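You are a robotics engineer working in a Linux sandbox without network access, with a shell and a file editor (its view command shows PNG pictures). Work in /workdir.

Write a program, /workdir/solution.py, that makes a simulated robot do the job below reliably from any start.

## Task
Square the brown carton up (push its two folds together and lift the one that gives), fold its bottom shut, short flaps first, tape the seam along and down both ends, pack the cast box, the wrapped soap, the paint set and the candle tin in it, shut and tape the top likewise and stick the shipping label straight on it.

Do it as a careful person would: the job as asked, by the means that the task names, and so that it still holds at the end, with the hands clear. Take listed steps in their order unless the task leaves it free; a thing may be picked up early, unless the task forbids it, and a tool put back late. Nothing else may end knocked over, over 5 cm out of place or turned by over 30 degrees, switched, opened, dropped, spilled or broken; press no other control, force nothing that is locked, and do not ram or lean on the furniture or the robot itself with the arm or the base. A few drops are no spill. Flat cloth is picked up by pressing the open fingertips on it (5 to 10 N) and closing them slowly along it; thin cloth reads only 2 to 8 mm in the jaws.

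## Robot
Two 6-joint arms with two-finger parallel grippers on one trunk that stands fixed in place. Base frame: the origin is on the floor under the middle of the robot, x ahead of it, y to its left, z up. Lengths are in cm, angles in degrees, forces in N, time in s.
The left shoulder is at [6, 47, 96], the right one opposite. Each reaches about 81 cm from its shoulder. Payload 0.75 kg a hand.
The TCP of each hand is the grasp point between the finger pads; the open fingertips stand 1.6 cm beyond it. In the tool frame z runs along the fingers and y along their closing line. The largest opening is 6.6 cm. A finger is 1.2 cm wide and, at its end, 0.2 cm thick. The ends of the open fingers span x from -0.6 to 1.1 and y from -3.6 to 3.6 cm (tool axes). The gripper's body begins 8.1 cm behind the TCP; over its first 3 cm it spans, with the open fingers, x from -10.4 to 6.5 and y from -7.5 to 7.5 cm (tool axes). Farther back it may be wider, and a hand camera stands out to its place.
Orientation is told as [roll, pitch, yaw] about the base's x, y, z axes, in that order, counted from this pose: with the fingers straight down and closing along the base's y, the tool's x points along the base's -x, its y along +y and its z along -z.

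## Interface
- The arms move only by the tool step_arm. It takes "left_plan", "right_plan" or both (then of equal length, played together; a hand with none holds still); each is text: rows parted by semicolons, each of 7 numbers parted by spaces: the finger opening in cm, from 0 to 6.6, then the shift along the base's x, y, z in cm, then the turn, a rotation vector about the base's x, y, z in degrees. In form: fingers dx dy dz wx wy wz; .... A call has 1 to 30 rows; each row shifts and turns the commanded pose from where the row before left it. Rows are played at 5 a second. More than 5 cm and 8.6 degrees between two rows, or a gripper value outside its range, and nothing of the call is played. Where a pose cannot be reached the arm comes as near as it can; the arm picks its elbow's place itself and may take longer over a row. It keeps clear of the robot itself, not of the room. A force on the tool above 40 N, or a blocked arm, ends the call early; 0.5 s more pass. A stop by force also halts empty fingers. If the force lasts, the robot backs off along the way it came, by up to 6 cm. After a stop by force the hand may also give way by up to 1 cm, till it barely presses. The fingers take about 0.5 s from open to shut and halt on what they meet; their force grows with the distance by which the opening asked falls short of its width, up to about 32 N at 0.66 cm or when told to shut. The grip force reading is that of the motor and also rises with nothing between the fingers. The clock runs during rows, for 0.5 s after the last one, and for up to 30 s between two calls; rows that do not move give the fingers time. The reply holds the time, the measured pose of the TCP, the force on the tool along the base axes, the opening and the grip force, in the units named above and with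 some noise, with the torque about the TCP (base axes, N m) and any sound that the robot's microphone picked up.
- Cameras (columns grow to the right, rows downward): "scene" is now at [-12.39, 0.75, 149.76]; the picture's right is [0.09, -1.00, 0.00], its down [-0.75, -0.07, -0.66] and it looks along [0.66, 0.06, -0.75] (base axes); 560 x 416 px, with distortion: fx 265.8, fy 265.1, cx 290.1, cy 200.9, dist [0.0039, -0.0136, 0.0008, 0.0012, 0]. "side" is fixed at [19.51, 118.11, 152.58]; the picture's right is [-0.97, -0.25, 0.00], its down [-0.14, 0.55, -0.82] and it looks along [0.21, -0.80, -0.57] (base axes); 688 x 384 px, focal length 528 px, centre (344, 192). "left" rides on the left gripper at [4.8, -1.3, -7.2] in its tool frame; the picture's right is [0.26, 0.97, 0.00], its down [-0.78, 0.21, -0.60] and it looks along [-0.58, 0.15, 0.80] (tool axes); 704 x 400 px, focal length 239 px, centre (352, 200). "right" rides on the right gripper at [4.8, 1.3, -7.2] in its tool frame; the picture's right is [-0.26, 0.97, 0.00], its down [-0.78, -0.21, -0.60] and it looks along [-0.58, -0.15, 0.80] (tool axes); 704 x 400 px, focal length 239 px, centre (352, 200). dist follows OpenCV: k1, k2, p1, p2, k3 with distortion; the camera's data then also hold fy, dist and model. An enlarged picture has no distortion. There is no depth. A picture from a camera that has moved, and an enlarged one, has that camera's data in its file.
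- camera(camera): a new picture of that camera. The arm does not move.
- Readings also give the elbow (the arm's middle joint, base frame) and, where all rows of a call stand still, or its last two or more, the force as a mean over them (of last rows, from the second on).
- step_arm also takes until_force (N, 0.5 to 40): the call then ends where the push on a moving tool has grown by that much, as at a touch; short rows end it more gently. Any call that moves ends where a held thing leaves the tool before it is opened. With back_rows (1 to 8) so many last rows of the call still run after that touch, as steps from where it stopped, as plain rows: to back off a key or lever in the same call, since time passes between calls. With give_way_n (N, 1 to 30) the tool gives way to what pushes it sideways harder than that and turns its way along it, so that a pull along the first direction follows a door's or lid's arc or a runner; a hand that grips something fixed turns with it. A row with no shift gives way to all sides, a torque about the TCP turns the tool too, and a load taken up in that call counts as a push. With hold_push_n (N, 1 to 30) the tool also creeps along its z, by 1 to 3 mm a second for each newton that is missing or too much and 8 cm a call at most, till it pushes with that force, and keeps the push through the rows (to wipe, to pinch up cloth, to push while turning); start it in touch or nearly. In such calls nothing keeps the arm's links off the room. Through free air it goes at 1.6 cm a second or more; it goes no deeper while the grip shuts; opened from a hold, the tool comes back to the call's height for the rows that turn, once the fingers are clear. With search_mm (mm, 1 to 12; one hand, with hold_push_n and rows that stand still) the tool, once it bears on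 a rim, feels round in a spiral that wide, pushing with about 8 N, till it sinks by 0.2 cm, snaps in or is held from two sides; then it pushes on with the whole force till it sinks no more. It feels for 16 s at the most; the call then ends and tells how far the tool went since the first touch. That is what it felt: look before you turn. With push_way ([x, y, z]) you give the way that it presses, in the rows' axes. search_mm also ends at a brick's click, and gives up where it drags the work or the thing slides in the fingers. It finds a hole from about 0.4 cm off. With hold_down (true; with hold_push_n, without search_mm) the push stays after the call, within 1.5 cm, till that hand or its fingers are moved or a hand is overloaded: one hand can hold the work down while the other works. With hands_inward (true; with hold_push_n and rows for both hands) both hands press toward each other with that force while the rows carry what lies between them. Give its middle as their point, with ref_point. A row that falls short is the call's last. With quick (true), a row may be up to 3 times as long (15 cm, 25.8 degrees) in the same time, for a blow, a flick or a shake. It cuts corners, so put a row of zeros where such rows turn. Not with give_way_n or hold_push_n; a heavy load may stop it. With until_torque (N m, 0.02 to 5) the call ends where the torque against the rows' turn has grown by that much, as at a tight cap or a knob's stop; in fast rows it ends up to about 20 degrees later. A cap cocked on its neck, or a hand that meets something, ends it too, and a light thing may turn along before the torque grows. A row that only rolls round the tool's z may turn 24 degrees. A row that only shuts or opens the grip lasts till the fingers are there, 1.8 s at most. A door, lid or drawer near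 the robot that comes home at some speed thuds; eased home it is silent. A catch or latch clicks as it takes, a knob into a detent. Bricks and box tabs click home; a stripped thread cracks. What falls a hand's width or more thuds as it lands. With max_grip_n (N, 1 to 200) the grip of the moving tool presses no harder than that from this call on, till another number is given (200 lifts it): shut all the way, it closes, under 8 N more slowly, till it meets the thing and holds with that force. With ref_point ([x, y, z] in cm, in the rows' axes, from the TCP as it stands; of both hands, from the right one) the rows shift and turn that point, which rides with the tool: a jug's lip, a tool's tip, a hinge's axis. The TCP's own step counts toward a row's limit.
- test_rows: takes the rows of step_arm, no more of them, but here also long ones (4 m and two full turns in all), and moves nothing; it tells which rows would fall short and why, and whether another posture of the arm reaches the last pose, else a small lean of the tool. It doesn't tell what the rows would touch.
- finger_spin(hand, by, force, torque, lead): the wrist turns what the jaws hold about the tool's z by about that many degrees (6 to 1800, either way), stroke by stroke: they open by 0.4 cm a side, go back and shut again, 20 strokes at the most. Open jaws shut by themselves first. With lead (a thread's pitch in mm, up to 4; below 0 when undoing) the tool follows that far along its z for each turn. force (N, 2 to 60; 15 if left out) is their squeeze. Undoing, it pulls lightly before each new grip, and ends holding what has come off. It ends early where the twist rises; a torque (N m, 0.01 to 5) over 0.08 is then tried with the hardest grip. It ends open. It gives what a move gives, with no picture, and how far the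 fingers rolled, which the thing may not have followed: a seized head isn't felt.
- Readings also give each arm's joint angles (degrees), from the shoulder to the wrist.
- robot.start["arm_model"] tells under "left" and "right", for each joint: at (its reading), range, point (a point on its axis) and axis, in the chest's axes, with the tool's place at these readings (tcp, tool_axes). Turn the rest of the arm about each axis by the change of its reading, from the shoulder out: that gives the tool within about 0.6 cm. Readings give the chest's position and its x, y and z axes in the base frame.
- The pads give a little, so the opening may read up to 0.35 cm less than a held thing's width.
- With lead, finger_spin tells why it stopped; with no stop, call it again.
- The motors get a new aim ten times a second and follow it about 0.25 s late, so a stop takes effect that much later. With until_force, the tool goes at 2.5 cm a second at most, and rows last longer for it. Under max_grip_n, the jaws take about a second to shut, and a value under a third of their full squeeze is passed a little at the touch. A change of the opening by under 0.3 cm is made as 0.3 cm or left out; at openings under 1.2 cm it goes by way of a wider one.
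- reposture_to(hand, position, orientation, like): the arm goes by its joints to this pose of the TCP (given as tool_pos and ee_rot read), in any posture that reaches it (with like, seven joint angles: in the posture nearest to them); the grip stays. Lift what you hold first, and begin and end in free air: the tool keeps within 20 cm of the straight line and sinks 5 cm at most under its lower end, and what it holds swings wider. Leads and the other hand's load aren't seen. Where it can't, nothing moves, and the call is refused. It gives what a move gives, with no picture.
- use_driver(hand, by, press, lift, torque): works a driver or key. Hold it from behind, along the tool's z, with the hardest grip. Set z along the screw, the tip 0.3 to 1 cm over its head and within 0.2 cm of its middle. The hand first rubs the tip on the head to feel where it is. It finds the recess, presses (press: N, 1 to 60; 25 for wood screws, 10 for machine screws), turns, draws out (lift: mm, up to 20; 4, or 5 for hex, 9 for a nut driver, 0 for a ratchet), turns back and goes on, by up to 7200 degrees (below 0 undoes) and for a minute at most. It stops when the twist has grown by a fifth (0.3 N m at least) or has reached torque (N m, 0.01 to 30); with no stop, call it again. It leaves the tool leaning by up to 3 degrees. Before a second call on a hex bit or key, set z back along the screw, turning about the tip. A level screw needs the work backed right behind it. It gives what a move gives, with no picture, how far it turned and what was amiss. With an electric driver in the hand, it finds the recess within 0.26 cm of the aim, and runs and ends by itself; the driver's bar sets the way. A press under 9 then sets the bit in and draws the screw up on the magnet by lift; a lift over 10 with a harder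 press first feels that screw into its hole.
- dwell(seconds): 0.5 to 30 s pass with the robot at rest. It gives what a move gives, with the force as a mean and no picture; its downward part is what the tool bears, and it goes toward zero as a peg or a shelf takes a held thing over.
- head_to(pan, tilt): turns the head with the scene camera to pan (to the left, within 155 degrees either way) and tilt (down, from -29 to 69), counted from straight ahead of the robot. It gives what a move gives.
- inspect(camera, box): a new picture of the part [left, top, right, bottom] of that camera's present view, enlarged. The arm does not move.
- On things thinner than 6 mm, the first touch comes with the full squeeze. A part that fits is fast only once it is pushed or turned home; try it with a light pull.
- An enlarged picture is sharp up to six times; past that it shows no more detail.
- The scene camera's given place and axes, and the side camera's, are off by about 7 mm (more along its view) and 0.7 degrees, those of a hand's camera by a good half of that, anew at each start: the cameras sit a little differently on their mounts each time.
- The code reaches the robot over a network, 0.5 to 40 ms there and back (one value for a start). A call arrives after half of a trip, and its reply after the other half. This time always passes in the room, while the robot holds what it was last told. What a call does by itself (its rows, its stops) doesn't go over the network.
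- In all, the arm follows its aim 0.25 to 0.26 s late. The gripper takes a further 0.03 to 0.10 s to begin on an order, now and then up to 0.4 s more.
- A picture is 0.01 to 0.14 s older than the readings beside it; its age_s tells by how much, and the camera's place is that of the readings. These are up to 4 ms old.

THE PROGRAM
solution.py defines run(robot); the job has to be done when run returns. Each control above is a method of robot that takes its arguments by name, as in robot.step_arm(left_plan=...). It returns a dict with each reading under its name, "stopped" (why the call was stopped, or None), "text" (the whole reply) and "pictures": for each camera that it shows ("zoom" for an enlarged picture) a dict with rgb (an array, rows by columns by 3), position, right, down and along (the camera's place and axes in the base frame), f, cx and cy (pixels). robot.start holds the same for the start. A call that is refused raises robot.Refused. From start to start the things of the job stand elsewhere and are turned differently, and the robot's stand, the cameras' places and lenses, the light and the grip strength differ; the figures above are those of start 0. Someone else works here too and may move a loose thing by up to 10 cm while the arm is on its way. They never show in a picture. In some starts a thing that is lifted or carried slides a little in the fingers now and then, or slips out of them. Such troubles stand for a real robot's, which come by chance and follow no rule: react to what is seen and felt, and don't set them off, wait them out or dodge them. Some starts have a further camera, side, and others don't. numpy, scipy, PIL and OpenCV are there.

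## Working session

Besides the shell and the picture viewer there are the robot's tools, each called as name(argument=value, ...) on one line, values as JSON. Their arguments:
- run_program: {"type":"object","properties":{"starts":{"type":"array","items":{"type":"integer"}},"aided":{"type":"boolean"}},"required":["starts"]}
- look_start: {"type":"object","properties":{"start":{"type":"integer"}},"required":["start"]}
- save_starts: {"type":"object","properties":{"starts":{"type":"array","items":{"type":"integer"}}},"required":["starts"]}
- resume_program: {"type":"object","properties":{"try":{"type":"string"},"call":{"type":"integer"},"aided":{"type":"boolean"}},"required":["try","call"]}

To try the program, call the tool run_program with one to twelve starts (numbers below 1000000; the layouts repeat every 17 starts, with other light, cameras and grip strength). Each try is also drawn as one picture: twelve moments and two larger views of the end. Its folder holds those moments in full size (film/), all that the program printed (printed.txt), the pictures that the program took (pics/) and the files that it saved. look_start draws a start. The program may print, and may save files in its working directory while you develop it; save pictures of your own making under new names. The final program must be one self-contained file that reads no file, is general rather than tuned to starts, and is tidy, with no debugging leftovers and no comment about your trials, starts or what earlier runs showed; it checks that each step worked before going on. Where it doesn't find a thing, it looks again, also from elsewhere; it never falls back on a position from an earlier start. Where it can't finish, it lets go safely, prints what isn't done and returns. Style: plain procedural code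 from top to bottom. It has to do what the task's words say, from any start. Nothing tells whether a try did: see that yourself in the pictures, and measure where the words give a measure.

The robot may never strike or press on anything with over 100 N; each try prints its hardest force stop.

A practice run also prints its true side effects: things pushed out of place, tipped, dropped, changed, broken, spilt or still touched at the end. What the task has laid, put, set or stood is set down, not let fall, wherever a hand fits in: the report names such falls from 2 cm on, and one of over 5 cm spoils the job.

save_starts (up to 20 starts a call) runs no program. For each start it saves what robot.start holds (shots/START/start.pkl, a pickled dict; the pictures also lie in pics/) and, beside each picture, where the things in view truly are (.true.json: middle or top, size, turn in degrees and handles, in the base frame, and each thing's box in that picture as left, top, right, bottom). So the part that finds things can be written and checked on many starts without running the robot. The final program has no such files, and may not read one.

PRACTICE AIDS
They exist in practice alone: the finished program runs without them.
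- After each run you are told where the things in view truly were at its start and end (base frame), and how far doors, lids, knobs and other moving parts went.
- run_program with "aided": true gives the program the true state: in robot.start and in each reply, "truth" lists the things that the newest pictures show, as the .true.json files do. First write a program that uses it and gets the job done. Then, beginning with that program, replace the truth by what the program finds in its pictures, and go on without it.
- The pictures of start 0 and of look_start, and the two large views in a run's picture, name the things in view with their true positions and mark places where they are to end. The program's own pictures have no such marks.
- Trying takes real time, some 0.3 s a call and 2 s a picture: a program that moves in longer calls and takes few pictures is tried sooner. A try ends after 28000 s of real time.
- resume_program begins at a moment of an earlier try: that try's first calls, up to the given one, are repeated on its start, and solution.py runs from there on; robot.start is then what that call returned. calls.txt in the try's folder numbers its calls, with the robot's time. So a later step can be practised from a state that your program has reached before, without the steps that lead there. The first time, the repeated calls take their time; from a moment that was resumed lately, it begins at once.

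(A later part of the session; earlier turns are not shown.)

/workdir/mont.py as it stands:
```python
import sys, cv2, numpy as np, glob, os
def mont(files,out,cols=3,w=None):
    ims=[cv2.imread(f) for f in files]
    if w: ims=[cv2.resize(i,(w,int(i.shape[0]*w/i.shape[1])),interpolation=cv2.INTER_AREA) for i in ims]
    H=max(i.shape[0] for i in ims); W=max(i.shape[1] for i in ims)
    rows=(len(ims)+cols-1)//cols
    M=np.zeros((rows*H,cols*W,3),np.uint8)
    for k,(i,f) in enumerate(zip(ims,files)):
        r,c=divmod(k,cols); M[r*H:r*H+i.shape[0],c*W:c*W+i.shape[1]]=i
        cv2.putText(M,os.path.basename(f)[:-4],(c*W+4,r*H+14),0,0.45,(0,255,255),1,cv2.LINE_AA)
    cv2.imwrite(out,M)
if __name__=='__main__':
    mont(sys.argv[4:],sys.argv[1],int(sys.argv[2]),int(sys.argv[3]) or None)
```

```bash
cd /workdir; for r in 1074 1040 1057; do echo "#### $r"; ./lgs 099_start$r 2 2 "risen?" 150 | cut -c1-150 | head -70; done
```

```text
#### 1074
 30 == 2 squaring the carton up t=36 wall=87
 31 tube 2 err [-0.31 0.14 -0.24] 1.00 | (39.5,-15.3,74.2) -64 0
 31 chose (array([ 34.5 , -13.5 , 25.76]), array([ 38.41, -21.61, 4.76]), -2) room 1.1
 34 on r e(0.1,-0.1,0.6) F(-3,-3,13) | (39.5,-15.3,74.2) -64 0
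 35 dragged r e(1.1,0.1,0.6) F(10,2,11) | (35.3,-13.4,74.4) -64 1
 39 tube 2 err [-0.24 0.12 -0.13] 0.97 | (34.8,-13.3,74.2) -64 0
 39 chose (array([ 34.56, -13.18, 25.87]), array([ 38.49, -21.28, 4.87]), -2) room 1.1
 44 down l(27.3,-3.2,74.2) e(-0.1,-0.2,0.4) F(-4,10,8) w0.0 r(46.3,-37.6,74.1) e(-0.2,0.1,0.2) F(-11,-2,9) | (34.8,-13.3,74.2) -64 0
 46 in l(27.4,-3.3,74.2) e(-0.0,-0.2,0.2) F(0,3,5) w0.0 r(45.4,-36.7,74.1) e(-0.1,-1.1,-0.4) F(10,-8,-4) | (34.8,-12.8,74.2) -65 0
 47 arc l e(-0.1,-0.0,0.1) F(-4,10,11) w0.0 r e(0.9,-2.9,-0.2) F(10,-21,2) | (34.7,-12.4,76.8) -65 14
 48 risen l e(-0.2,0.1,-0.9) F(5,-6,-5) w0.0 r e(-0.1,0.0,-0.0) F(-5,0,2) | (34.8,-12.7,74.2) -65 0
 51 tube 2 err [-0.25 0.2 -0.24] 0.97 | (34.8,-12.7,74.2) -65 0
 51 chose (array([ 34.55, -12.5 , 24.76]), array([ 38.32, -20.67, 4.76]), -2) room 0.8
 56 down l(27.5,-2.4,74.2) e(-0.2,-0.1,0.4) F(-6,12,11) w0.0 r(46.0,-37.1,74.1) e(0.0,0.2,0.3) F(-5,-2,5) | (34.8,-12.7,74.2) -65 0
 58 in l(27.4,-2.4,74.2) e(-0.2,-0.1,0.2) F(-4,7,-1) w0.0 r(44.9,-36.1,74.2) e(-0.0,-1.0,-0.4) F(9,-7,-3) | (34.7,-12.0,74.2) -67 0
 59 arc l e(-0.3,-0.0,0.1) F(-5,11,5) w0.0 r e(1.0,-2.8,-0.3) F(9,-20,2) | (34.5,-11.7,76.8) -67 14
 60 risen l e(-0.2,0.1,-0.9) F(4,-7,-4) w0.0 r e(-0.1,0.1,0.0) F(-5,-1,3) | (34.7,-12.0,74.2) -67 0
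 63 tube 2 err [-0.32 0.17 0.25] 0.96 | (34.7,-12.0,74.2) -67 0
 63 chose (array([ 34.38, -11.83, 23.25]), array([ 37.93, -20.1 , 5.25]), -2) room 0.7
 68 down l(27.9,-1.5,74.2) e(0.1,-0.1,0.4) F(-5,8,10) w0.0 r(45.2,-36.8,74.1) e(0.1,0.1,0.2) F(-2,-0,3) | (34.7,-12.0,74.2) -67 0
 70 in l(27.9,-1.6,74.2) e(0.2,-0.2,0.2) F(0,1,4) w0.0 r(44.3,-35.8,74.1) e(0.1,-1.1,-0.1) F(9,-9,-1) | (34.2,-11.8,74.2) -69 0
 71 arc l e(0.1,-0.1,0.1) F(-3,6,7) w0.0 r e(1.0,-3.1,-0.4) F(5,-23,2) | (34.0,-11.4,76.7) -69 13
 72 risen l e(0.0,0.2,-0.7) F(4,-7,-4) w0.0 r e(-0.1,0.0,0.0) F(-6,0,2) | (34.0,-11.6,74.2) -69 0
 75 tube 2 err [-0.21 0.14 0.23] 0.96 | (34.0,-11.6,74.2) -69 0
 75 chose (array([ 33.79, -11.46, 21.23]), array([ 37.05, -19.85, 5.23]), -2) room 0.7
 80 down l(27.7,-0.9,74.2) e(0.2,-0.1,0.4) F(-5,8,9) w0.0 r(43.7,-36.8,74.1) e(0.0,0.1,0.3) F(-5,-2,8) | (34.0,-11.6,74.2) -69 0
 82 in l(27.7,-0.9,74.2) e(0.2,-0.1,0.2) F(-2,4,-0) w0.0 r(42.8,-35.8,74.7) e(-0.0,-1.1,-0.5) F(9,-9,-4) | (33.5,-11.3,74.3) -70 1
 83 arc l e(0.2,-0.0,0.2) F(-3,5,3) w0.0 r e(1.0,-2.8,-0.4) F(2,-22,1) | (33.4,-11.0,77.0) -70 15
 84 risen l e(0.2,0.1,-0.8) F(4,-7,-4) w0.0 r e(-0.1,0.1,0.0) F(-4,0,2) | (33.4,-11.3,74.2) -70 0
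 87 tube 2 err [-0.21 0.21 -0.41] 0.95 | (33.4,-11.3,74.2) -70 0
 87 chose (array([ 33.19, -11.09, 19.59]), array([ 37.21, -22.39, 4.59]), -2) room 0.6
 92 down l(27.3,-0.3,74.2) e(0.1,-0.0,0.4) F(-6,12,12) w0.0 r(42.2,-36.9,74.1) e(-0.2,-0.1,0.3) F(-10,-3,13) | (33.4,-11.3,74.2) -70 0
 94 in l(27.5,-0.4,74.2) e(0.2,-0.1,0.2) F(-1,4,-0) w0.0 r(41.5,-35.7,74.5) e(-0.0,-1.1,-0.5) F(7,-9,-4) | (32.9,-10.9,74.3) -72 1
 95 arc l e(0.2,-0.0,0.1) F(-2,4,5) w0.0 r e(0.9,-2.9,-0.5) F(3,-24,2) | (32.8,-10.6,76.9) -72 14
 96 risen l e(-0.0,0.3,-1.0) F(2,-6,-5) w0.0 r e(-0.1,-0.1,-0.0) F(-4,0,2) | (32.8,-10.9,74.2) -72 0
 99 tube 2 err [-0.23 0.31 -0.27] 0.93 | (32.8,-10.9,74.2) -72 0
 99 chose (array([ 34.5 , -15. , 17.73]), array([ 35.41, -17.86, 17.73]), -2) room 0.9
102 on r e(-0.1,-0.1,0.6) F(-5,-4,21) | (32.8,-10.8,74.2) -72 0
103 dragged r e(0.0,1.1,0.6) F(0,8,14) | (35.2,-14.3,74.5) -72 2
107 tube 2 err [-0.26 0.16 0.08] 0.97 | (35.2,-14.9,74.2) -73 0
107 chose (array([ 34.94, -14.74, 17.08]), array([ 35.82, -17.61, 17.08]), -2) room 0.5
112 down l(29.5,-3.9,74.2) e(0.0,-0.2,0.4) F(-5,11,8) w0.0 r(42.8,-40.8,74.1) e(-0.2,0.1,0.2) F(-6,-1,8) | (35.2,-14.9,74.2) -73 0
114 in l(29.5,-3.8,74.2) e(0.1,-0.2,0.2) F(-3,10,6) w0.0 r(42.1,-39.7,74.3) e(-0.2,-1.1,-0.3) F(9,-11,-4) | (35.3,-14.3,74.2) -74 0
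115 arc l e(0.1,0.1,0.1) F(-6,16,12) w0.0 r e(0.9,-2.8,-0.1) F(6,-24,2) | (35.3,-13.8,76.9) -74 14
116 risen l e(-0.0,0.1,-1.0) F(5,-7,-5) w0.0 r e(-0.2,0.1,0.1) F(-5,-0,1) | (35.4,-14.2,74.2) -74 0
119 tube 2 err [-0.32 0.21 -0.51] 0.97 | (35.4,-14.2,74.2) -74 0
119 chose (array([ 35.08, -13.99, 15.49]), array([ 37.48, -22.66, 5.49]), -2) room 0.9
124 down l(30.0,-2.9,74.2) e(0.1,-0.2,0.4) F(-5,9,9) w0.0 r(42.1,-40.2,74.1) e(-0.3,0.1,0.2) F(-9,-2,9) | (35.4,-14.2,74.2) -74 0
126 in l(30.2,-2.8,74.2) e(0.3,-0.1,0.2) F(-0,4,2) w0.0 r(41.5,-39.0,74.3) e(-0.2,-1.0,-0.3) F(8,-9,-4) | (35.6,-13.5,74.3) -76 0
127 arc l e(0.3,0.2,0.2) F(-4,11,9) w0.0 r e(0.8,-2.8,-0.2) F(6,-25,1) | (35.7,-13.0,76.9) -75 14
128 risen l e(0.1,0.3,-0.9) F(5,-7,-3) w0.0 r e(-0.2,0.0,0.0) F(-4,0,2) | (35.7,-13.3,74.2) -76 0
131 tube 2 err [-0.32 0.2 -0.01] 0.96 | (35.7,-13.3,74.2) -76 0
131 chose (array([ 35.38, -13.1 , 13.99]), array([ 36.83, -18.92, 13.99]), -2) room 0.9
136 down l(30.7,-1.7,74.2) e(0.2,0.0,0.4) F(-6,10,11) w0.0 r(42.3,-39.5,74.1) e(0.3,0.1,0.2) F(-5,-1,6) | (35.7,-13.3,74.2) -76 0
138 in l(30.9,-1.7,74.2) e(0.4,0.1,0.2) F(-1,6,-1) w0.0 r(41.8,-38.1,74.4) e(0.3,-0.9,-0.2) F(8,-9,-4) | (35.7,-12.6,74.2) -77 0
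139 arc l e(0.5,0.2,0.1) F(-2,7,2) w0.0 r e(1.1,-1.0,-0.0) F(2,-8,0) lw=37 | (35.9,-12.5,74.2) -77 0
140 arc l e(0.5,0.2,-0.1) F(0,3,0) w0.0 r e(1.2,-0.9,0.5) F(4,-9,6) lw=55 | (35.9,-12.6,74.2) -77 0
142 risen l e(0.6,0.3,-0.1) F(0,4,6) w0.0 r e(0.9,0.0,1.0) F(7,-0,10) lw=96 | (37.6,-19.0,74.6) -78 2
146 tube 38 err [-0.83 0.18 0.47] 0.97 | (37.6,-18.9,74.2) -78 0
146 chose (array([ 36.77, -18.72, 12.47]), array([ 36.77, -18.72, 12.47]), -2) room 0.7
151 down l(32.4,-7.2,74.5) e(0.3,0.1,0.5) F(-7,9,9) w0.0 r(41.2,-40.4,83.7) e(-0.4,-0.1,-0.1) F(0,-1,3) lw=34 | (37.6,-18.9,74.2) -78 0
153 in l(32.6,-7.2,74.5) e(0.4,0.0,0.1) F(4,-3,2) w0.0 r(40.5,-37.1,83.6) e(-0.3,-0.1,-0.3) F(6,-2,-2) lw=37 | (37.4,-18.0,74.2) -78 0
154 arc l e(0.3,0.2,-0.1) F(4,-7,-3) w0.0 r e(-0.0,-0.0,-0.3) F(1,-1,-4) lw=54 | (37.5,-17.9,74.3) -77 0
155 risen l e(0.1,0.2,-0.1) F(-4,10,5) w0.0 r e(0.4,-0.0,0.8) F(-3,-3,12) lw=94 | (37.9,-18.8,74.2) -76 0
156 left r e(0.3,0.2,0.8) F(-6,-2,13) lw=95 | (37.9,-18.8,74.2) -76 0
157 136 r e(0.3,-0.1,0.9) F(-8,-9,16) lw=135 | (38.3,-19.4,74.2) -76 0
157 chose [ 35.91 -14.82 12.47] room 0.5
163 tube 90 err [-0.45 0.38 -1.7 ] 0.95 | (37.3,-16.2,74.2) -81 0
163 == 3 standing it on end t=347 wall=578
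#### 1040
 30 == 2 squaring the carton up t=35 wall=89
 31 tube 2 err [-0.37 0. -0.35] 1.00 | (39.5,-15.3,74.2) -64 0
 31 chose (array([ 34.5 , -13.5 , 25.65]), array([ 38.4 , -21.61, 4.65]), -2) room 1.1
 34 on r e(0.1,-0.3,0.5) F(-4,-2,14) | (39.6,-15.3,74.2) -64 0
 35 dragged r e(1.2,-0.2,0.6) F(10,-1,12) | (35.7,-13.2,74.5) -64 2
 39 tube 2 err [-0.3 0.04 0.25] 0.97 | (35.3,-13.1,74.2) -66 0
 39 chose (array([ 35. , -13.06, 24.25]), array([ 38.7 , -21.27, 5.25]), -2) room 1.1
 44 down l(28.7,-2.6,74.7) e(0.5,0.2,0.4) F(-1,2,3) w0.0 r(46.1,-38.0,74.1) e(-0.2,-0.1,0.2) F(-8,-2,6) | (35.3,-13.1,74.2) -66 0
 46 in l(28.6,-2.6,74.7) e(0.4,0.1,0.2) F(-0,0,0) w0.0 r(44.8,-36.5,74.1) e(-0.4,-0.7,-0.5) F(5,-5,-5) | (34.9,-12.2,74.2) -67 0
 47 in l(28.6,-2.6,74.7) e(0.4,0.2,0.2) F(-1,1,2) w0.0 r(44.7,-36.4,74.1) e(-0.3,-1.1,-0.4) F(8,-10,-5) | (34.9,-12.2,74.2) -67 0
 48 arc l e(0.3,0.3,0.1) F(-0,1,6) w0.0 r e(0.6,-2.6,-0.3) F(3,-20,1) | (34.7,-11.8,76.8) -67 14
 49 risen l e(0.3,0.6,-0.6) F(4,-7,-4) w0.0 r e(-0.2,-0.0,0.1) F(-6,0,2) | (34.8,-12.1,74.2) -67 0
 52 tube 2 err [-0.24 0.03 0.16] 0.97 | (34.8,-12.1,74.2) -67 0
 52 chose (array([ 34.56, -12.07, 23.16]), array([ 38.1 , -20.34, 5.16]), -2) room 0.7
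 57 down l(27.9,-1.5,74.3) e(-0.0,0.1,0.5) F(-6,11,12) w0.0 r(45.1,-36.8,74.0) e(-0.2,0.3,0.2) F(-9,-3,8) | (34.8,-12.1,74.2) -67 0
 59 in l(27.9,-1.5,74.3) e(-0.0,0.1,0.2) F(-4,6,5) w0.0 r(44.2,-35.8,74.1) e(-0.2,-0.8,-0.5) F(8,-7,-4) | (34.0,-11.6,74.2) -69 0
 60 arc l e(-0.0,0.2,0.1) F(-2,5,10) w0.0 r e(0.8,-2.6,-0.2) F(7,-22,2) | (33.9,-11.3,76.9) -68 14
 61 risen l e(-0.2,0.6,-1.0) F(4,-6,-5) w0.0 r e(-0.2,0.1,0.1) F(-4,0,3) | (33.9,-11.6,74.2) -68 0
 64 tube 2 err [-0.24 0.02 -0.55] 0.96 | (33.9,-11.6,74.2) -68 0
 64 chose (array([ 33.66, -11.58, 21.45]), array([ 36.95, -19.96, 5.45]), -2) room 0.8
 69 down l(27.7,-1.3,74.3) e(0.3,-0.3,0.5) F(-5,11,14) w0.0 r(43.8,-36.9,74.1) e(0.2,0.1,0.2) F(-3,-1,6) | (33.9,-11.6,74.2) -68 0
 71 in l(27.7,-1.3,74.3) e(0.4,-0.3,0.2) F(-4,6,7) w0.0 r(43.0,-35.9,74.1) e(0.3,-1.1,-0.3) F(10,-10,-3) | (33.7,-11.4,74.2) -69 0
 72 arc l e(0.3,-0.3,0.1) F(-1,8,13) w0.0 r e(1.2,-3.1,-0.3) F(6,-26,2) | (33.6,-11.1,76.8) -69 13
 73 risen l e(0.3,0.1,-1.1) F(3,-6,-4) w0.0 r e(0.2,0.2,0.0) F(-4,-0,2) | (33.7,-11.4,74.2) -69 0
 76 tube 2 err [-0.25 0.06 -0.55] 0.95 | (33.7,-11.4,74.2) -69 0
 76 chose (array([ 33.45, -11.34, 20.45]), array([ 37.64, -22.58, 5.45]), -2) room 1.1
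 81 down l(27.4,-0.8,74.3) e(0.1,-0.2,0.5) F(-4,8,10) w0.0 r(43.1,-36.9,74.0) e(0.1,0.0,0.2) F(-6,-0,3) | (33.7,-11.4,74.2) -69 0
 83 in l(27.5,-0.7,74.3) e(0.2,-0.1,0.2) F(-1,1,2) w0.0 r(42.3,-35.7,74.7) e(0.1,-1.0,-0.4) F(8,-7,-4) | (33.2,-11.0,74.2) -70 0
 84 arc l e(0.2,-0.0,0.1) F(-1,3,0) w0.0 r e(0.5,-1.0,-0.1) F(2,-7,-1) lw=39 | (33.1,-11.1,74.2) -70 0
 85 arc l e(0.2,0.0,-0.2) F(0,3,2) w0.0 r e(0.6,-1.2,0.4) F(6,-9,7) lw=55 | (33.1,-11.1,74.2) -70 0
 87 risen l e(0.7,0.3,-0.1) F(4,-1,1) w0.0 r e(0.6,0.0,1.0) F(6,-3,7) lw=96 | (38.0,-22.4,74.6) -87 2
 91 tube 38 err [-0.8 -0.04 0.36] 0.97 | (37.8,-22.4,74.2) -86 0
 91 chose (array([ 37. , -22.44, 4.36]), array([ 37. , -22.44, 5.36]), 1) room 0.6
 96 down l(37.3,-10.3,74.4) e(0.2,-0.1,0.5) F(-8,11,9) w0.0 r(38.4,-44.4,83.9) e(-0.2,0.0,0.1) F(1,1,2) lw=33 | (37.8,-22.4,74.2) -86 0
 98 in l(37.3,-10.2,74.4) e(0.2,-0.0,0.1) F(-3,4,2) w0.0 r(38.3,-41.2,83.8) e(-0.1,-0.1,-0.0) F(6,-2,-3) lw=38 | (37.8,-21.8,74.2) -86 0
 99 arc l e(0.2,0.1,-0.2) F(8,-11,-1) w0.0 r e(0.0,0.1,0.0) F(0,-1,-4) lw=56 | (37.9,-21.8,74.3) -86 1
100 risen l e(0.5,0.3,-0.2) F(4,-0,0) w0.0 r e(0.3,-0.1,0.7) F(-5,-3,10) lw=94 | (38.0,-22.5,74.2) -84 0
101 left r e(0.3,0.1,0.7) F(-6,-3,11) lw=94 | (38.0,-22.5,74.2) -84 0
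102 136 r e(0.3,-0.3,0.8) F(-7,-8,14) lw=135 | (38.2,-23.3,74.2) -84 0
102 chose [ 36.44 -16.47 5.36] room 0.6
108 tube 90 err [-0.52 0.39 0.21] 0.95 | (37.7,-17.8,74.2) -87 0
108 == 3 standing it on end t=218 wall=405
#### 1057
 30 == 2 squaring the carton up t=36 wall=86
 31 tube 2 err [-0.43 0. -0.39] 0.99 | (39.5,-15.3,74.2) -64 0
 31 chose (array([ 34.5 , -13.5 , 25.61]), array([ 38.39, -21.62, 4.61]), -2) room 1.1
 34 on r e(0.1,0.2,0.5) F(-2,-2,9) | (39.5,-15.3,74.2) -64 0
 35 dragged r e(1.1,0.2,0.5) F(11,0,11) | (35.5,-13.4,74.4) -64 1
 39 tube 2 err [-0.3 0.04 -0.15] 0.96 | (35.1,-13.4,74.2) -65 0
 39 chose (array([ 34.8 , -13.36, 24.85]), array([ 38.58, -21.53, 4.85]), -2) room 1.1
 44 down l(27.6,-3.5,74.3) e(-0.3,-0.4,0.5) F(-6,14,13) w0.0 r(46.5,-38.3,74.4) e(0.2,-0.1,0.3) F(-3,-1,3) | (35.1,-13.4,74.2) -65 0
 46 in l(27.6,-3.5,74.3) e(-0.3,-0.4,0.2) F(-1,0,1) w0.0 r(45.3,-37.1,74.8) e(0.0,-1.2,-0.2) F(9,-7,-3) | (35.1,-13.0,74.3) -66 0
 47 arc l e(-0.3,-0.3,0.2) F(-1,2,1) w0.0 r e(0.6,-1.0,-0.1) F(7,-7,-0) lw=39 | (35.1,-13.0,74.2) -66 0
 48 arc l e(-0.3,-0.3,-0.1) F(2,-3,1) w0.0 r e(0.9,-1.1,0.4) F(9,-8,6) lw=56 | (35.1,-13.0,74.2) -66 0
 50 risen l e(0.5,0.0,-0.1) F(5,-2,1) w0.0 r e(0.5,-0.0,0.9) F(6,-2,9) lw=96 | (40.0,-21.5,74.6) -87 2
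 54 tube 38 err [-0.88 0.03 0.13] 0.98 | (39.9,-21.5,74.2) -86 0
 54 chose (array([ 39.02, -21.47, 4.13]), array([ 39.02, -21.47, 5.13]), -2) room 1.0
 58 down l(36.0,-9.7,74.5) e(-0.1,-0.2,0.3) F(-8,9,7) w0.0 r(40.2,-43.5,83.7) e(-0.5,0.0,-0.1) F(1,1,2) lw=34 | (39.9,-21.5,74.2) -86 0
 60 in l(36.1,-9.7,74.5) e(-0.1,-0.2,0.1) F(-3,4,1) w0.0 r(39.8,-40.2,83.4) e(-0.6,-0.1,-0.4) F(6,-2,-2) lw=38 | (39.9,-21.0,74.2) -86 0
 61 arc l e(-0.1,-0.2,-0.1) F(2,-1,-2) w0.0 r e(-0.3,-0.2,-0.2) F(1,-2,-4) lw=54 | (40.0,-21.0,74.4) -86 1
 62 risen l e(0.8,0.3,-0.2) F(3,1,2) w0.0 r e(0.1,-0.2,0.7) F(-5,-3,11) lw=93 | (40.4,-21.5,74.2) -84 0
 63 left r e(0.2,-0.1,0.7) F(-5,-2,11) lw=94 | (40.4,-21.5,74.2) -84 0
 64 136 r e(0.1,-0.3,0.7) F(-9,-7,16) lw=135 | (40.6,-22.3,74.2) -85 0
 64 chose [ 38.66 -17.48 5.13] room 1.1
 70 tube 90 err [-0.58 0.46 -0.37] 0.94 | (40.3,-18.5,74.2) -85 0
 70 == 3 standing it on end t=139 wall=277
```

```bash
cd /workdir; cat > /tmp/stat.py <<'E'
import glob,re,sys
import numpy as np
num=r'(-?\d+\.?\d*)'
rows=[]
for f in sorted(glob.glob('runs/*/log.txt')):
    run=f.split('/')[1]
    if int(run[:3])<int(sys.argv[1]): continue
    L=open(f).read().splitlines()
    for i,l in enumerate(L):
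        if re.search(r'tube 2 ',l) and i+4<len(L) and 'chose' in L[i+1] and ' down ' in L[i+2]:
            ch=[float(x) for x in re.findall(num,L[i+1].split('chose')[1])]
            j=i+3
            while j<len(L) and ' in ' in L[j]: j+=1
            if j>=len(L) or ' arc ' not in L[j]: continue
            def nums(s): return [float(x) for x in re.findall(num,s.split('|')[0].split(None,2)[2])]
            d,n,a=nums(L[i+2]),nums(L[j-1]),nums(L[j])
            tail=L[j].split('|')[1]
            tilt=float(re.findall(num,tail)[-1]) 
            res='OK' if 'lw=' in L[j] and re.search(r'lw=\s*(3\d|4\d)',L[j]) else ('whole' if tilt>8 else 'miss')
            rows.append((res,run,int(run.split('start')[1])%17,ch[:3],ch[6],j-i-3,d,n,a))
for r in sorted(rows,key=lambda r:(r[0],r[2])):
    d,n,a=r[6:]
    print(r[0],r[1],'L%d'%r[2],'%.0f %.0f h%.0f u%d n%d'%(*r[3],r[4],r[5]),'lz %.1f rz0 %.1f rz %.1f'%(n[2],d[12],n[12]),'el',n[3:6],'er',n[13:16],'Fr',n[16:18])
from collections import Counter
print(Counter((r[2],r[0]) for r in rows))
E
python3 /tmp/stat.py 84 | cut -c1-140
```

```text
Traceback (most recent call last):
  File "/tmp/stat.py", line 17, in <module>
    tail=L[j].split('|')[1]
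         ~~~~~~~~~~~~~~~^^^
IndexError: list index out of range
```

```bash
cd /workdir; sed -i "s/tail=L\[j\].split('|')\[1\]/if '|' not in L[j]: continue\n            tail=L[j].split('|')[1]/" /tmp/stat.py; python3 /tmp/stat.py 88 | cut -c1-140 | sed 's/_start/ /; s/, /,/g'
```

```text
OK 091 289 L0 43 10 h12 u1 n1 lz 74.2 rz0 74.3 rz 74.4 el [0.3,-0.1,0.2] er [0.1,-1.0,-0.5] Fr [-4.0,-10.0]
OK 095 408 L0 43 10 h12 u1 n1 lz 74.2 rz0 74.4 rz 74.5 el [0.3,-0.1,0.2] er [0.6,-0.9,-0.2] Fr [-4.0,-9.0]
OK 098 1003 L0 43 10 h12 u1 n1 lz 74.1 rz0 74.3 rz 74.5 el [0.3,0.1,0.2] er [0.5,-0.8,-0.2] Fr [-5.0,-11.0]
OK 098 1020 L0 43 10 h12 u1 n1 lz 74.2 rz0 74.3 rz 74.5 el [0.3,-0.0,0.2] er [0.7,-0.9,-0.2] Fr [-5.0,-9.0]
OK 098 357 L0 43 10 h12 u1 n1 lz 74.2 rz0 74.3 rz 74.5 el [0.3,0.0,0.2] er [0.7,-0.8,-0.2] Fr [-5.0,-10.0]
OK 099 1037 L0 43 10 h12 u1 n1 lz 74.2 rz0 74.3 rz 74.5 el [0.2,0.1,0.2] er [0.3,-0.8,-0.3] Fr [-6.0,-9.0]
OK 099 1054 L0 43 10 h12 u1 n1 lz 74.2 rz0 74.4 rz 74.7 el [0.4,0.1,0.3] er [0.3,-0.8,-0.2] Fr [-6.0,-9.0]
OK 099 1071 L0 43 10 h12 u1 n1 lz 74.1 rz0 74.2 rz 74.4 el [0.3,0.1,0.2] er [0.4,-0.9,-0.1] Fr [-5.0,-9.0]
OK 088 256 L1 42 -4 h25 u1 n1 lz 74.4 rz0 74.4 rz 74.5 el [0.2,-0.3,0.3] er [0.1,-1.2,-1.0] Fr [13.0,-6.0]
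OK 091 273 L1 40 -4 h31 u1 n1 lz 74.3 rz0 74.2 rz 74.2 el [-0.1,-0.3,0.2] er [0.4,-1.1,-0.6] Fr [14.0,-3.0]
OK 095 409 L1 41 -7 h30 u1 n1 lz 74.3 rz0 74.3 rz 74.4 el [0.4,-0.2,0.2] er [0.2,-1.3,-0.5] Fr [15.0,-6.0]
OK 096 273 L1 41 -7 h30 u1 n1 lz 74.4 rz0 74.4 rz 74.4 el [0.1,-0.3,0.2] er [0.2,-1.3,-0.6] Fr [15.0,-5.0]
OK 096 290 L1 39 -4 h30 u1 n1 lz 74.3 rz0 74.3 rz 74.3 el [-0.1,-0.2,0.2] er [0.2,-1.1,-0.5] Fr [13.0,-2.0]
OK 096 409 L1 41 -6 h30 u-2 n1 lz 74.3 rz0 74.6 rz 74.7 el [0.2,-0.3,0.2] er [0.1,-1.3,-0.7] Fr [15.0,-4.0]
OK 091 274 L2 37 7 h-11 u-2 n1 lz 74.4 rz0 74.7 rz 74.9 el [0.3,0.2,0.2] er [0.2,-0.6,-0.3] Fr [-5.0,-13.0]
OK 095 410 L2 37 4 h-11 u-2 n1 lz 74.4 rz0 74.6 rz 74.7 el [0.3,0.2,0.2] er [0.2,-0.6,-0.2] Fr [-7.0,-15.0]
OK 096 274 L2 36 6 h-11 u-2 n1 lz 74.3 rz0 74.6 rz 74.7 el [0.5,0.2,0.2] er [0.1,-0.5,-0.3] Fr [-6.0,-13.0]
OK 088 258 L3 35 -12 h14 u-2 n1 lz 74.3 rz0 74.0 rz 74.1 el [0.3,-0.3,0.2] er [0.0,-1.2,-0.5] Fr [9.0,-12.0]
OK 091 275 L3 35 -12 h14 u-2 n2 lz 74.4 rz0 74.4 rz 74.5 el [0.0,-0.2,0.2] er [0.5,-1.0,-0.0] Fr [7.0,-9.0]
OK 096 275 L3 36 -11 h9 u-2 n1 lz 74.2 rz0 74.1 rz 74.2 el [0.5,-0.2,0.3] er [0.0,-1.0,-0.4] Fr [6.0,-10.0]
OK 096 343 L3 35 -12 h14 u-2 n1 lz 74.4 rz0 74.1 rz 74.4 el [-0.1,-0.2,0.2] er [0.0,-1.0,-0.1] Fr [7.0,-8.0]
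OK 098 1006 L3 35 -12 h15 u-2 n1 lz 74.4 rz0 74.1 rz 74.3 el [0.1,-0.1,0.2] er [-0.2,-1.0,-0.3] Fr [7.0,-8.0]
OK 098 1023 L3 32 -10 h24 u-2 n1 lz 74.3 rz0 74.1 rz 74.2 el [0.1,-0.2,0.2] er [-0.0,-1.1,-0.4] Fr [10.0,-8.0]
OK 098 360 L3 39 -15 h27 u1 n1 lz 74.3 rz0 74.1 rz 74.2 el [-0.1,-0.2,0.2] er [-0.0,-0.9,-0.3] Fr [10.0,-8.0]
OK 099 1040 L3 33 -11 h20 u-2 n1 lz 74.3 rz0 74.0 rz 74.7 el [0.2,-0.1,0.2] er [0.1,-1.0,-0.4] Fr [8.0,-7.0]
OK 099 1057 L3 35 -13 h25 u-2 n1 lz 74.3 rz0 74.4 rz 74.8 el [-0.3,-0.4,0.2] er [0.0,-1.2,-0.2] Fr [9.0,-7.0]
OK 099 1074 L3 35 -13 h14 u-2 n1 lz 74.2 rz0 74.1 rz 74.4 el [0.4,0.1,0.2] er [0.3,-0.9,-0.2] Fr [8.0,-9.0]
OK 099 1091 L3 33 -11 h22 u-2 n1 lz 74.3 rz0 74.0 rz 74.6 el [-0.3,-0.2,0.1] er [0.1,-0.9,-0.5] Fr [8.0,-8.0]
OK 099 1108 L3 33 -11 h22 u-2 n1 lz 74.2 rz0 74.2 rz 74.7 el [0.2,-0.3,0.2] er [0.1,-1.2,-0.2] Fr [10.0,-9.0]
OK 099 1125 L3 34 -12 h23 u-2 n1 lz 74.4 rz0 74.1 rz 74.8 el [0.3,-0.1,0.2] er [0.0,-1.0,-0.3] Fr [9.0,-8.0]
OK 088 259 L4 32 7 h4 u1 n1 lz 74.2 rz0 74.3 rz 74.5 el [0.4,-0.0,0.2] er [0.5,-0.6,-0.2] Fr [-3.0,-13.0]
OK 091 276 L4 32 7 h2 u1 n1 lz 74.3 rz0 74.3 rz 74.5 el [0.4,-0.1,0.2] er [0.4,-0.7,-0.1] Fr [-4.0,-14.0]
OK 095 412 L4 32 7 h3 u1 n1 lz 74.3 rz0 74.3 rz 74.5 el [0.2,-0.0,0.2] er [0.2,-0.6,-0.2] Fr [-4.0,-13.0]
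OK 091 277 L5 36 -2 h0 u1 n1 lz 74.2 rz0 74.3 rz 74.5 el [0.6,-0.0,0.1] er [0.4,-0.7,-0.2] Fr [-4.0,-12.0]
OK 095 413 L5 36 -2 h0 u1 n1 lz 74.2 rz0 74.3 rz 74.5 el [0.5,0.2,0.2] er [0.3,-0.6,-0.2] Fr [-5.0,-10.0]
OK 096 413 L5 36 -2 h0 u1 n1 lz 74.2 rz0 74.3 rz 74.6 el [0.3,0.2,0.2] er [0.3,-0.7,-0.3] Fr [-2.0,-9.0]
OK 088 262 L7 39 -4 h-3 u1 n1 lz 74.3 rz0 74.4 rz 74.6 el [0.8,0.2,0.2] er [0.3,-0.4,-0.3] Fr [0.0,-5.0]
OK 095 415 L7 39 -4 h-2 u1 n1 lz 74.2 rz0 74.4 rz 74.6 el [0.4,0.3,0.2] er [0.1,-0.4,-0.2] Fr [-5.0,-6.0]
OK 096 415 L7 39 -4 h-3 u1 n1 lz 74.3 rz0 74.4 rz 74.7 el [0.4,0.1,0.2] er [0.1,-0.5,-0.1] Fr [-4.0,-6.0]
OK 088 263 L8 36 -4 h-6 u1 n1 lz 74.4 rz0 74.6 rz 74.8 el [0.5,0.2,0.2] er [0.2,-0.5,-0.1] Fr [-5.0,-10.0]
OK 091 280 L8 36 -4 h-6 u1 n1 lz 74.4 rz0 74.6 rz 74.8 el [0.5,0.1,0.2] er [0.1,-0.6,-0.2] Fr [-5.0,-11.0]
OK 088 264 L9 32 -0 h12 u1 n2 lz 74.2 rz0 74.3 rz 74.5 el [0.3,-0.2,0.2] er [0.8,-0.9,-0.2] Fr [2.0,-13.0]
OK 095 417 L9 33 -0 h12 u1 n1 lz 74.2 rz0 74.4 rz 74.5 el [0.2,-0.3,0.2] er [0.8,-0.8,-0.3] Fr [2.0,-10.0]
OK 091 282 L10 34 -13 h22 u1 n1 lz 74.3 rz0 74.3 rz 74.4 el [-0.2,-0.1,0.1] er [-0.2,-0.9,-0.3] Fr [8.0,-10.0]
OK 095 350 L10 32 -14 h24 u1 n1 lz 74.3 rz0 74.3 rz 74.6 el [-0.2,-0.1,0.1] er [-0.1,-0.8,-0.2] Fr [9.0,-7.0]
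OK 096 350 L10 32 -14 h22 u1 n1 lz 74.2 rz0 74.3 rz 74.6 el [-0.2,-0.1,0.1] er [0.0,-0.9,-0.2] Fr [8.0,-7.0]
OK 088 266 L11 37 6 h4 u1 n1 lz 74.2 rz0 74.2 rz 74.4 el [-0.2,0.3,0.2] er [0.6,-0.5,-0.1] Fr [-5.0,-9.0]
OK 095 419 L11 37 10 h2 u1 n1 lz 74.2 rz0 74.4 rz 74.5 el [0.5,0.1,0.1] er [0.4,-0.7,-0.2] Fr [-5.0,-10.0]
OK 096 419 L11 37 10 h5 u1 n1 lz 74.0 rz0 74.2 rz 74.2 el [0.6,0.2,0.1] er [0.1,-0.7,-0.5] Fr [-4.0,-10.0]
OK 088 267 L12 36 -5 h19 u1 n1 lz 74.3 rz0 74.4 rz 74.4 el [0.4,0.0,0.2] er [0.2,-0.9,-0.4] Fr [8.0,-6.0]
OK 091 284 L12 36 -5 h19 u1 n1 lz 74.4 rz0 74.4 rz 74.5 el [0.2,0.0,0.2] er [0.2,-0.9,-0.4] Fr [7.0,-7.0]
OK 088 268 L13 36 -2 h-3 u1 n1 lz 74.1 rz0 74.2 rz 74.5 el [0.6,0.2,0.3] er [0.2,-0.6,-0.1] Fr [-5.0,-10.0]
OK 088 269 L14 32 1 h1 u-2 n1 lz 74.3 rz0 74.3 rz 74.4 el [0.4,-0.1,0.2] er [0.6,-0.7,-0.3] Fr [-4.0,-19.0]
OK 091 286 L14 32 1 h1 u-2 n1 lz 74.2 rz0 74.3 rz 74.5 el [0.4,-0.1,0.1] er [0.5,-0.8,-0.2] Fr [-3.0,-19.0]
OK 095 422 L14 32 1 h1 u-2 n1 lz 74.2 rz0 74.4 rz 74.5 el [0.3,-0.1,0.1] er [0.6,-0.7,-0.3] Fr [-4.0,-15.0]
OK 096 269 L14 32 1 h1 u-2 n1 lz 74.2 rz0 74.3 rz 74.5 el [0.8,0.1,0.1] er [0.4,-0.6,-0.3] Fr [-3.0,-14.0]
OK 096 269 L14 33 2 h4 u-2 n2 lz 74.5 rz0 74.3 rz 74.3 el [0.4,0.1,0.1] er [0.4,-0.9,-0.3] Fr [-3.0,-20.0]
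OK 091 287 L15 36 -13 h-0 u1 n1 lz 74.4 rz0 74.3 rz 74.6 el [0.2,-0.1,0.1] er [0.1,-0.8,-0.1] Fr [5.0,-9.0]
OK 091 288 L16 35 3 h26 u1 n1 lz 74.3 rz0 74.5 rz 74.5 el [0.2,-0.3,0.2] er [0.4,-1.1,-0.5] Fr [11.0,-4.0]
OK 095 424 L16 35 3 h26 u1 n1 lz 74.2 rz0 74.4 rz 74.4 el [0.5,0.1,0.2] er [0.3,-0.9,-0.6] Fr [10.0,-2.0]
miss 088 256 L1 41 -7 h29 u1 n1 lz 74.4 rz0 74.4 rz 74.4 el [0.1,-0.2,0.2] er [0.2,-1.1,-0.6] Fr [13.0,-4.0]
miss 096 275 L3 36 -11 h9 u-2 n2 lz 74.2 rz0 74.6 rz 75.1 el [0.1,-0.3,0.3] er [0.1,-1.1,0.0] Fr [4.0,-15.0]
miss 098 360 L3 39 -15 h26 u-2 n3 lz 74.7 rz0 75.0 rz 75.4 el [0.2,0.0,0.1] er [-0.4,-0.4,-0.4] Fr [7.0,-1.0]
miss 099 1108 L3 34 -12 h23 u-2 n2 lz 74.6 rz0 74.0 rz 74.7 el [-0.1,-0.1,0.1] er [-0.0,-1.1,-0.3] Fr [9.0,-7.0]
miss 088 265 L10 31 -13 h21 u1 n1 lz 74.3 rz0 74.3 rz 74.4 el [0.2,0.0,0.2] er [-0.0,-0.9,-0.3] Fr [8.0,-8.0]
miss 096 419 L11 37 6 h5 u1 n3 lz 74.9 rz0 74.2 rz 74.4 el [0.3,-0.3,0.3] er [-0.0,-0.0,-0.2] Fr [-4.0,-4.0]
miss 088 268 L13 36 -2 h0 u1 n1 lz 74.0 rz0 74.2 rz 74.4 el [0.3,-0.1,0.2] er [0.5,-0.8,-0.4] Fr [-1.0,-12.0]
whole 095 343 L3 35 -12 h14 u-2 n1 lz 74.3 rz0 74.1 rz 74.3 el [0.0,-0.2,0.2] er [0.2,-1.0,-0.2] Fr [5.0,-11.0]
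whole 099 1040 L3 35 -13 h24 u-2 n2 lz 74.7 rz0 74.1 rz 74.1 el [0.4,0.2,0.2] er [-0.3,-1.1,-0.4] Fr [8.0,-10.0]
whole 099 1040 L3 35 -12 h23 u-2 n1 lz 74.3 rz0 74.0 rz 74.1 el [-0.0,0.1,0.2] er [-0.2,-0.8,-0.5] Fr [8.0,-7.0]
whole 099 1040 L3 34 -12 h21 u-2 n1 lz 74.3 rz0 74.1 rz 74.1 el [0.4,-0.3,0.2] er [0.3,-1.1,-0.3] Fr [10.0,-10.0]
whole 099 1074 L3 35 -13 h26 u-2 n1 lz 74.2 rz0 74.1 rz 74.1 el [-0.0,-0.2,0.2] er [-0.1,-1.1,-0.4] Fr [10.0,-8.0]
whole 099 1074 L3 35 -12 h25 u-2 n1 lz 74.2 rz0 74.1 rz 74.2 el [-0.2,-0.1,0.2] er [-0.0,-1.0,-0.4] Fr [9.0,-7.0]
whole 099 1074 L3 34 -12 h23 u-2 n1 lz 74.2 rz0 74.1 rz 74.1 el [0.2,-0.2,0.2] er [0.1,-1.1,-0.1] Fr [9.0,-9.0]
whole 099 1074 L3 34 -11 h21 u-2 n1 lz 74.2 rz0 74.1 rz 74.7 el [0.2,-0.1,0.2] er [-0.0,-1.1,-0.5] Fr [9.0,-9.0]
whole 099 1074 L3 33 -11 h20 u-2 n1 lz 74.2 rz0 74.1 rz 74.5 el [0.2,-0.1,0.2] er [-0.0,-1.1,-0.5] Fr [7.0,-9.0]
whole 099 1074 L3 35 -15 h17 u-2 n1 lz 74.2 rz0 74.1 rz 74.3 el [0.1,-0.2,0.2] er [-0.2,-1.1,-0.3] Fr [9.0,-11.0]
whole 099 1074 L3 35 -14 h15 u-2 n1 lz 74.2 rz0 74.1 rz 74.3 el [0.3,-0.1,0.2] er [-0.2,-1.0,-0.3] Fr [8.0,-9.0]
whole 099 1091 L3 35 -13 h24 u-2 n1 lz 74.3 rz0 74.0 rz 74.2 el [0.2,0.1,0.2] er [-0.2,-0.9,-0.3] Fr [9.0,-6.0]
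whole 099 1091 L3 35 -12 h24 u-2 n1 lz 74.3 rz0 74.0 rz 74.0 el [-0.1,-0.2,0.2] er [-0.1,-1.0,-0.5] Fr [10.0,-8.0]
whole 099 1091 L3 34 -12 h23 u-2 n1 lz 74.3 rz0 74.0 rz 74.0 el [-0.1,-0.1,0.2] er [-0.0,-0.9,-0.2] Fr [10.0,-8.0]
whole 099 1108 L3 35 -13 h25 u-2 n1 lz 74.2 rz0 73.9 rz 74.0 el [0.2,-0.1,0.1] er [-0.0,-1.1,-0.4] Fr [10.0,-8.0]
whole 099 1108 L3 35 -12 h24 u-2 n1 lz 74.2 rz0 73.9 rz 74.0 el [0.2,-0.1,0.2] er [-0.1,-1.1,-0.4] Fr [8.0,-9.0]
whole 099 1108 L3 34 -12 h24 u-2 n1 lz 74.2 rz0 73.9 rz 74.0 el [0.4,-0.2,0.2] er [0.2,-1.2,-0.1] Fr [9.0,-10.0]
whole 099 1125 L3 35 -13 h25 u-2 n1 lz 74.4 rz0 74.2 rz 74.2 el [0.1,-0.2,0.2] er [-0.1,-1.0,-0.4] Fr [9.0,-8.0]
whole 099 1125 L3 35 -12 h25 u-2 n1 lz 74.4 rz0 74.1 rz 74.2 el [0.4,-0.1,0.2] er [-0.2,-1.1,-0.4] Fr [6.0,-7.0]
whole 099 1125 L3 34 -12 h24 u-2 n1 lz 74.4 rz0 74.1 rz 74.2 el [0.3,-0.2,0.2] er [0.2,-1.0,-0.0] Fr [8.0,-6.0]
whole 095 419 L11 37 6 h4 u1 n2 lz 74.7 rz0 74.3 rz 74.7 el [0.6,0.2,0.5] er [0.2,-0.6,-0.2] Fr [-4.0,-10.0]
Counter({(3,'whole'): 20,(3,'OK'): 13,(0,'OK'): 8,(1,'OK'): 6,(14,'OK'): 5,(4,'OK'): 3,(7,'OK'): 3,(11,'OK'): 3,(2,'OK'): 3
```

```bash
cd /workdir; sed -n 30,125p runs/097_start360/calls.txt | cut -c1-150
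```

```text
30 35.1 s inspect
31 35.6 s inspect
32 52.9 s step_arm
33 53.8 s step_arm
34 54.9 s step_arm
35 57.5 s step_arm
36 58.4 s step_arm
37 59.3 s step_arm
38 62.9 s step_arm
39 62.9 s inspect
40 82.2 s step_arm
41 83.2 s step_arm
42 84.5 s step_arm
43 85.2 s step_arm
44 86.0 s step_arm
45 87.3 s step_arm
46 88.4 s step_arm
47 91.6 s step_arm
48 93.3 s step_arm
49 93.3 s inspect
50 98.1 s step_arm
51 99.0 s step_arm
52 104.5 s step_arm
53 104.6 s inspect
54 123.1 s step_arm
55 124.0 s step_arm
56 125.3 s step_arm
57 126.1 s step_arm
58 126.8 s step_arm
59 128.2 s step_arm
60 129.3 s step_arm
61 132.4 s step_arm
62 134.3 s step_arm
63 134.3 s inspect
64 139.0 s step_arm
65 140.1 s step_arm
66 145.5 s step_arm
67 145.5 s inspect
68 165.6 s step_arm
69 166.5 s step_arm
70 167.9 s step_arm
71 168.6 s step_arm
72 169.3 s step_arm
73 170.7 s step_arm
74 171.8 s step_arm
75 174.9 s step_arm
76 176.7 s step_arm
77 176.7 s inspect
78 181.4 s step_arm
79 182.4 s step_arm
80 187.6 s step_arm
81 187.6 s inspect
82 200.5 s step_arm
83 201.5 s step_arm
84 202.8 s step_arm
85 203.5 s step_arm
86 204.2 s step_arm
87 205.6 s step_arm
88 206.7 s step_arm
89 209.9 s step_arm
90 211.6 s step_arm
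91 211.6 s inspect
92 216.4 s step_arm
93 217.3 s step_arm
94 222.5 s step_arm
95 222.6 s inspect
96 239.8 s step_arm
97 240.7 s step_arm
98 242.0 s step_arm
99 242.8 s step_arm
100 243.5 s step_arm
101 245.0 s step_arm
102 246.2 s step_arm
103 247.1 s step_arm
104 248.0 s step_arm
105 251.3 s step_arm
106 253.0 s step_arm
107 253.0 s inspect
108 258.2 s step_arm
109 259.1 s step_arm
110 264.2 s step_arm
111 264.2 s inspect
112 283.3 s step_arm
113 284.3 s step_arm
114 285.6 s step_arm
115 286.3 s step_arm
116 287.1 s step_arm
117 288.2 s step_arm
118 289.5 s step_arm
119 292.7 s step_arm
120 294.4 s step_arm
121 294.4 s inspect
122 300.2 s step_arm
123 303.5 s step_arm
124 304.4 s step_arm
125 310.9 s step_arm
```

```bash
cd /workdir; ls runs/097_start360/pics | sed -n 1,60p | tr '\n' ' '; cd runs/097_start360/pics; python3 /workdir/mont.py /workdir/v/a.png 4 380 $(ls *.png | awk -F_ '$1>=31 && $1<=122' | head -12)
```

```text
000_left.json 000_left.png 000_right.json 000_right.png 000_scene.json 000_scene.png 000_side.json 000_side.png 002_scene.json 002_scene.png 004_zoom.json 004_zoom.png 005_zoom.json 005_zoom.png 008_zoom.json 008_zoom.png 009_zoom.json 009_zoom.png 011_zoom.json 011_zoom.png 012_zoom.json 012_zoom.png 015_zoom.json 015_zoom.png 016_zoom.json 016_zoom.png 018_zoom.json 018_zoom.png 019_zoom.json 019_zoom.png 022_zoom.json 022_zoom.png 023_zoom.json 023_zoom.png 025_zoom.json 025_zoom.png 026_zoom.json 026_zoom.png 029_zoom.json 029_zoom.png 030_zoom.json 030_zoom.png 033_zoom.json 033_zoom.png 034_zoom.json 034_zoom.png 035_zoom.json 035_zoom.png 036_zoom.json 036_zoom.png 046_zoom.json 046_zoom.png 059_zoom.json 059_zoom.png 065_zoom.json 065_zoom.png 077_zoom.json 077_zoom.png 082_zoom.json 082_zoom.png 
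```

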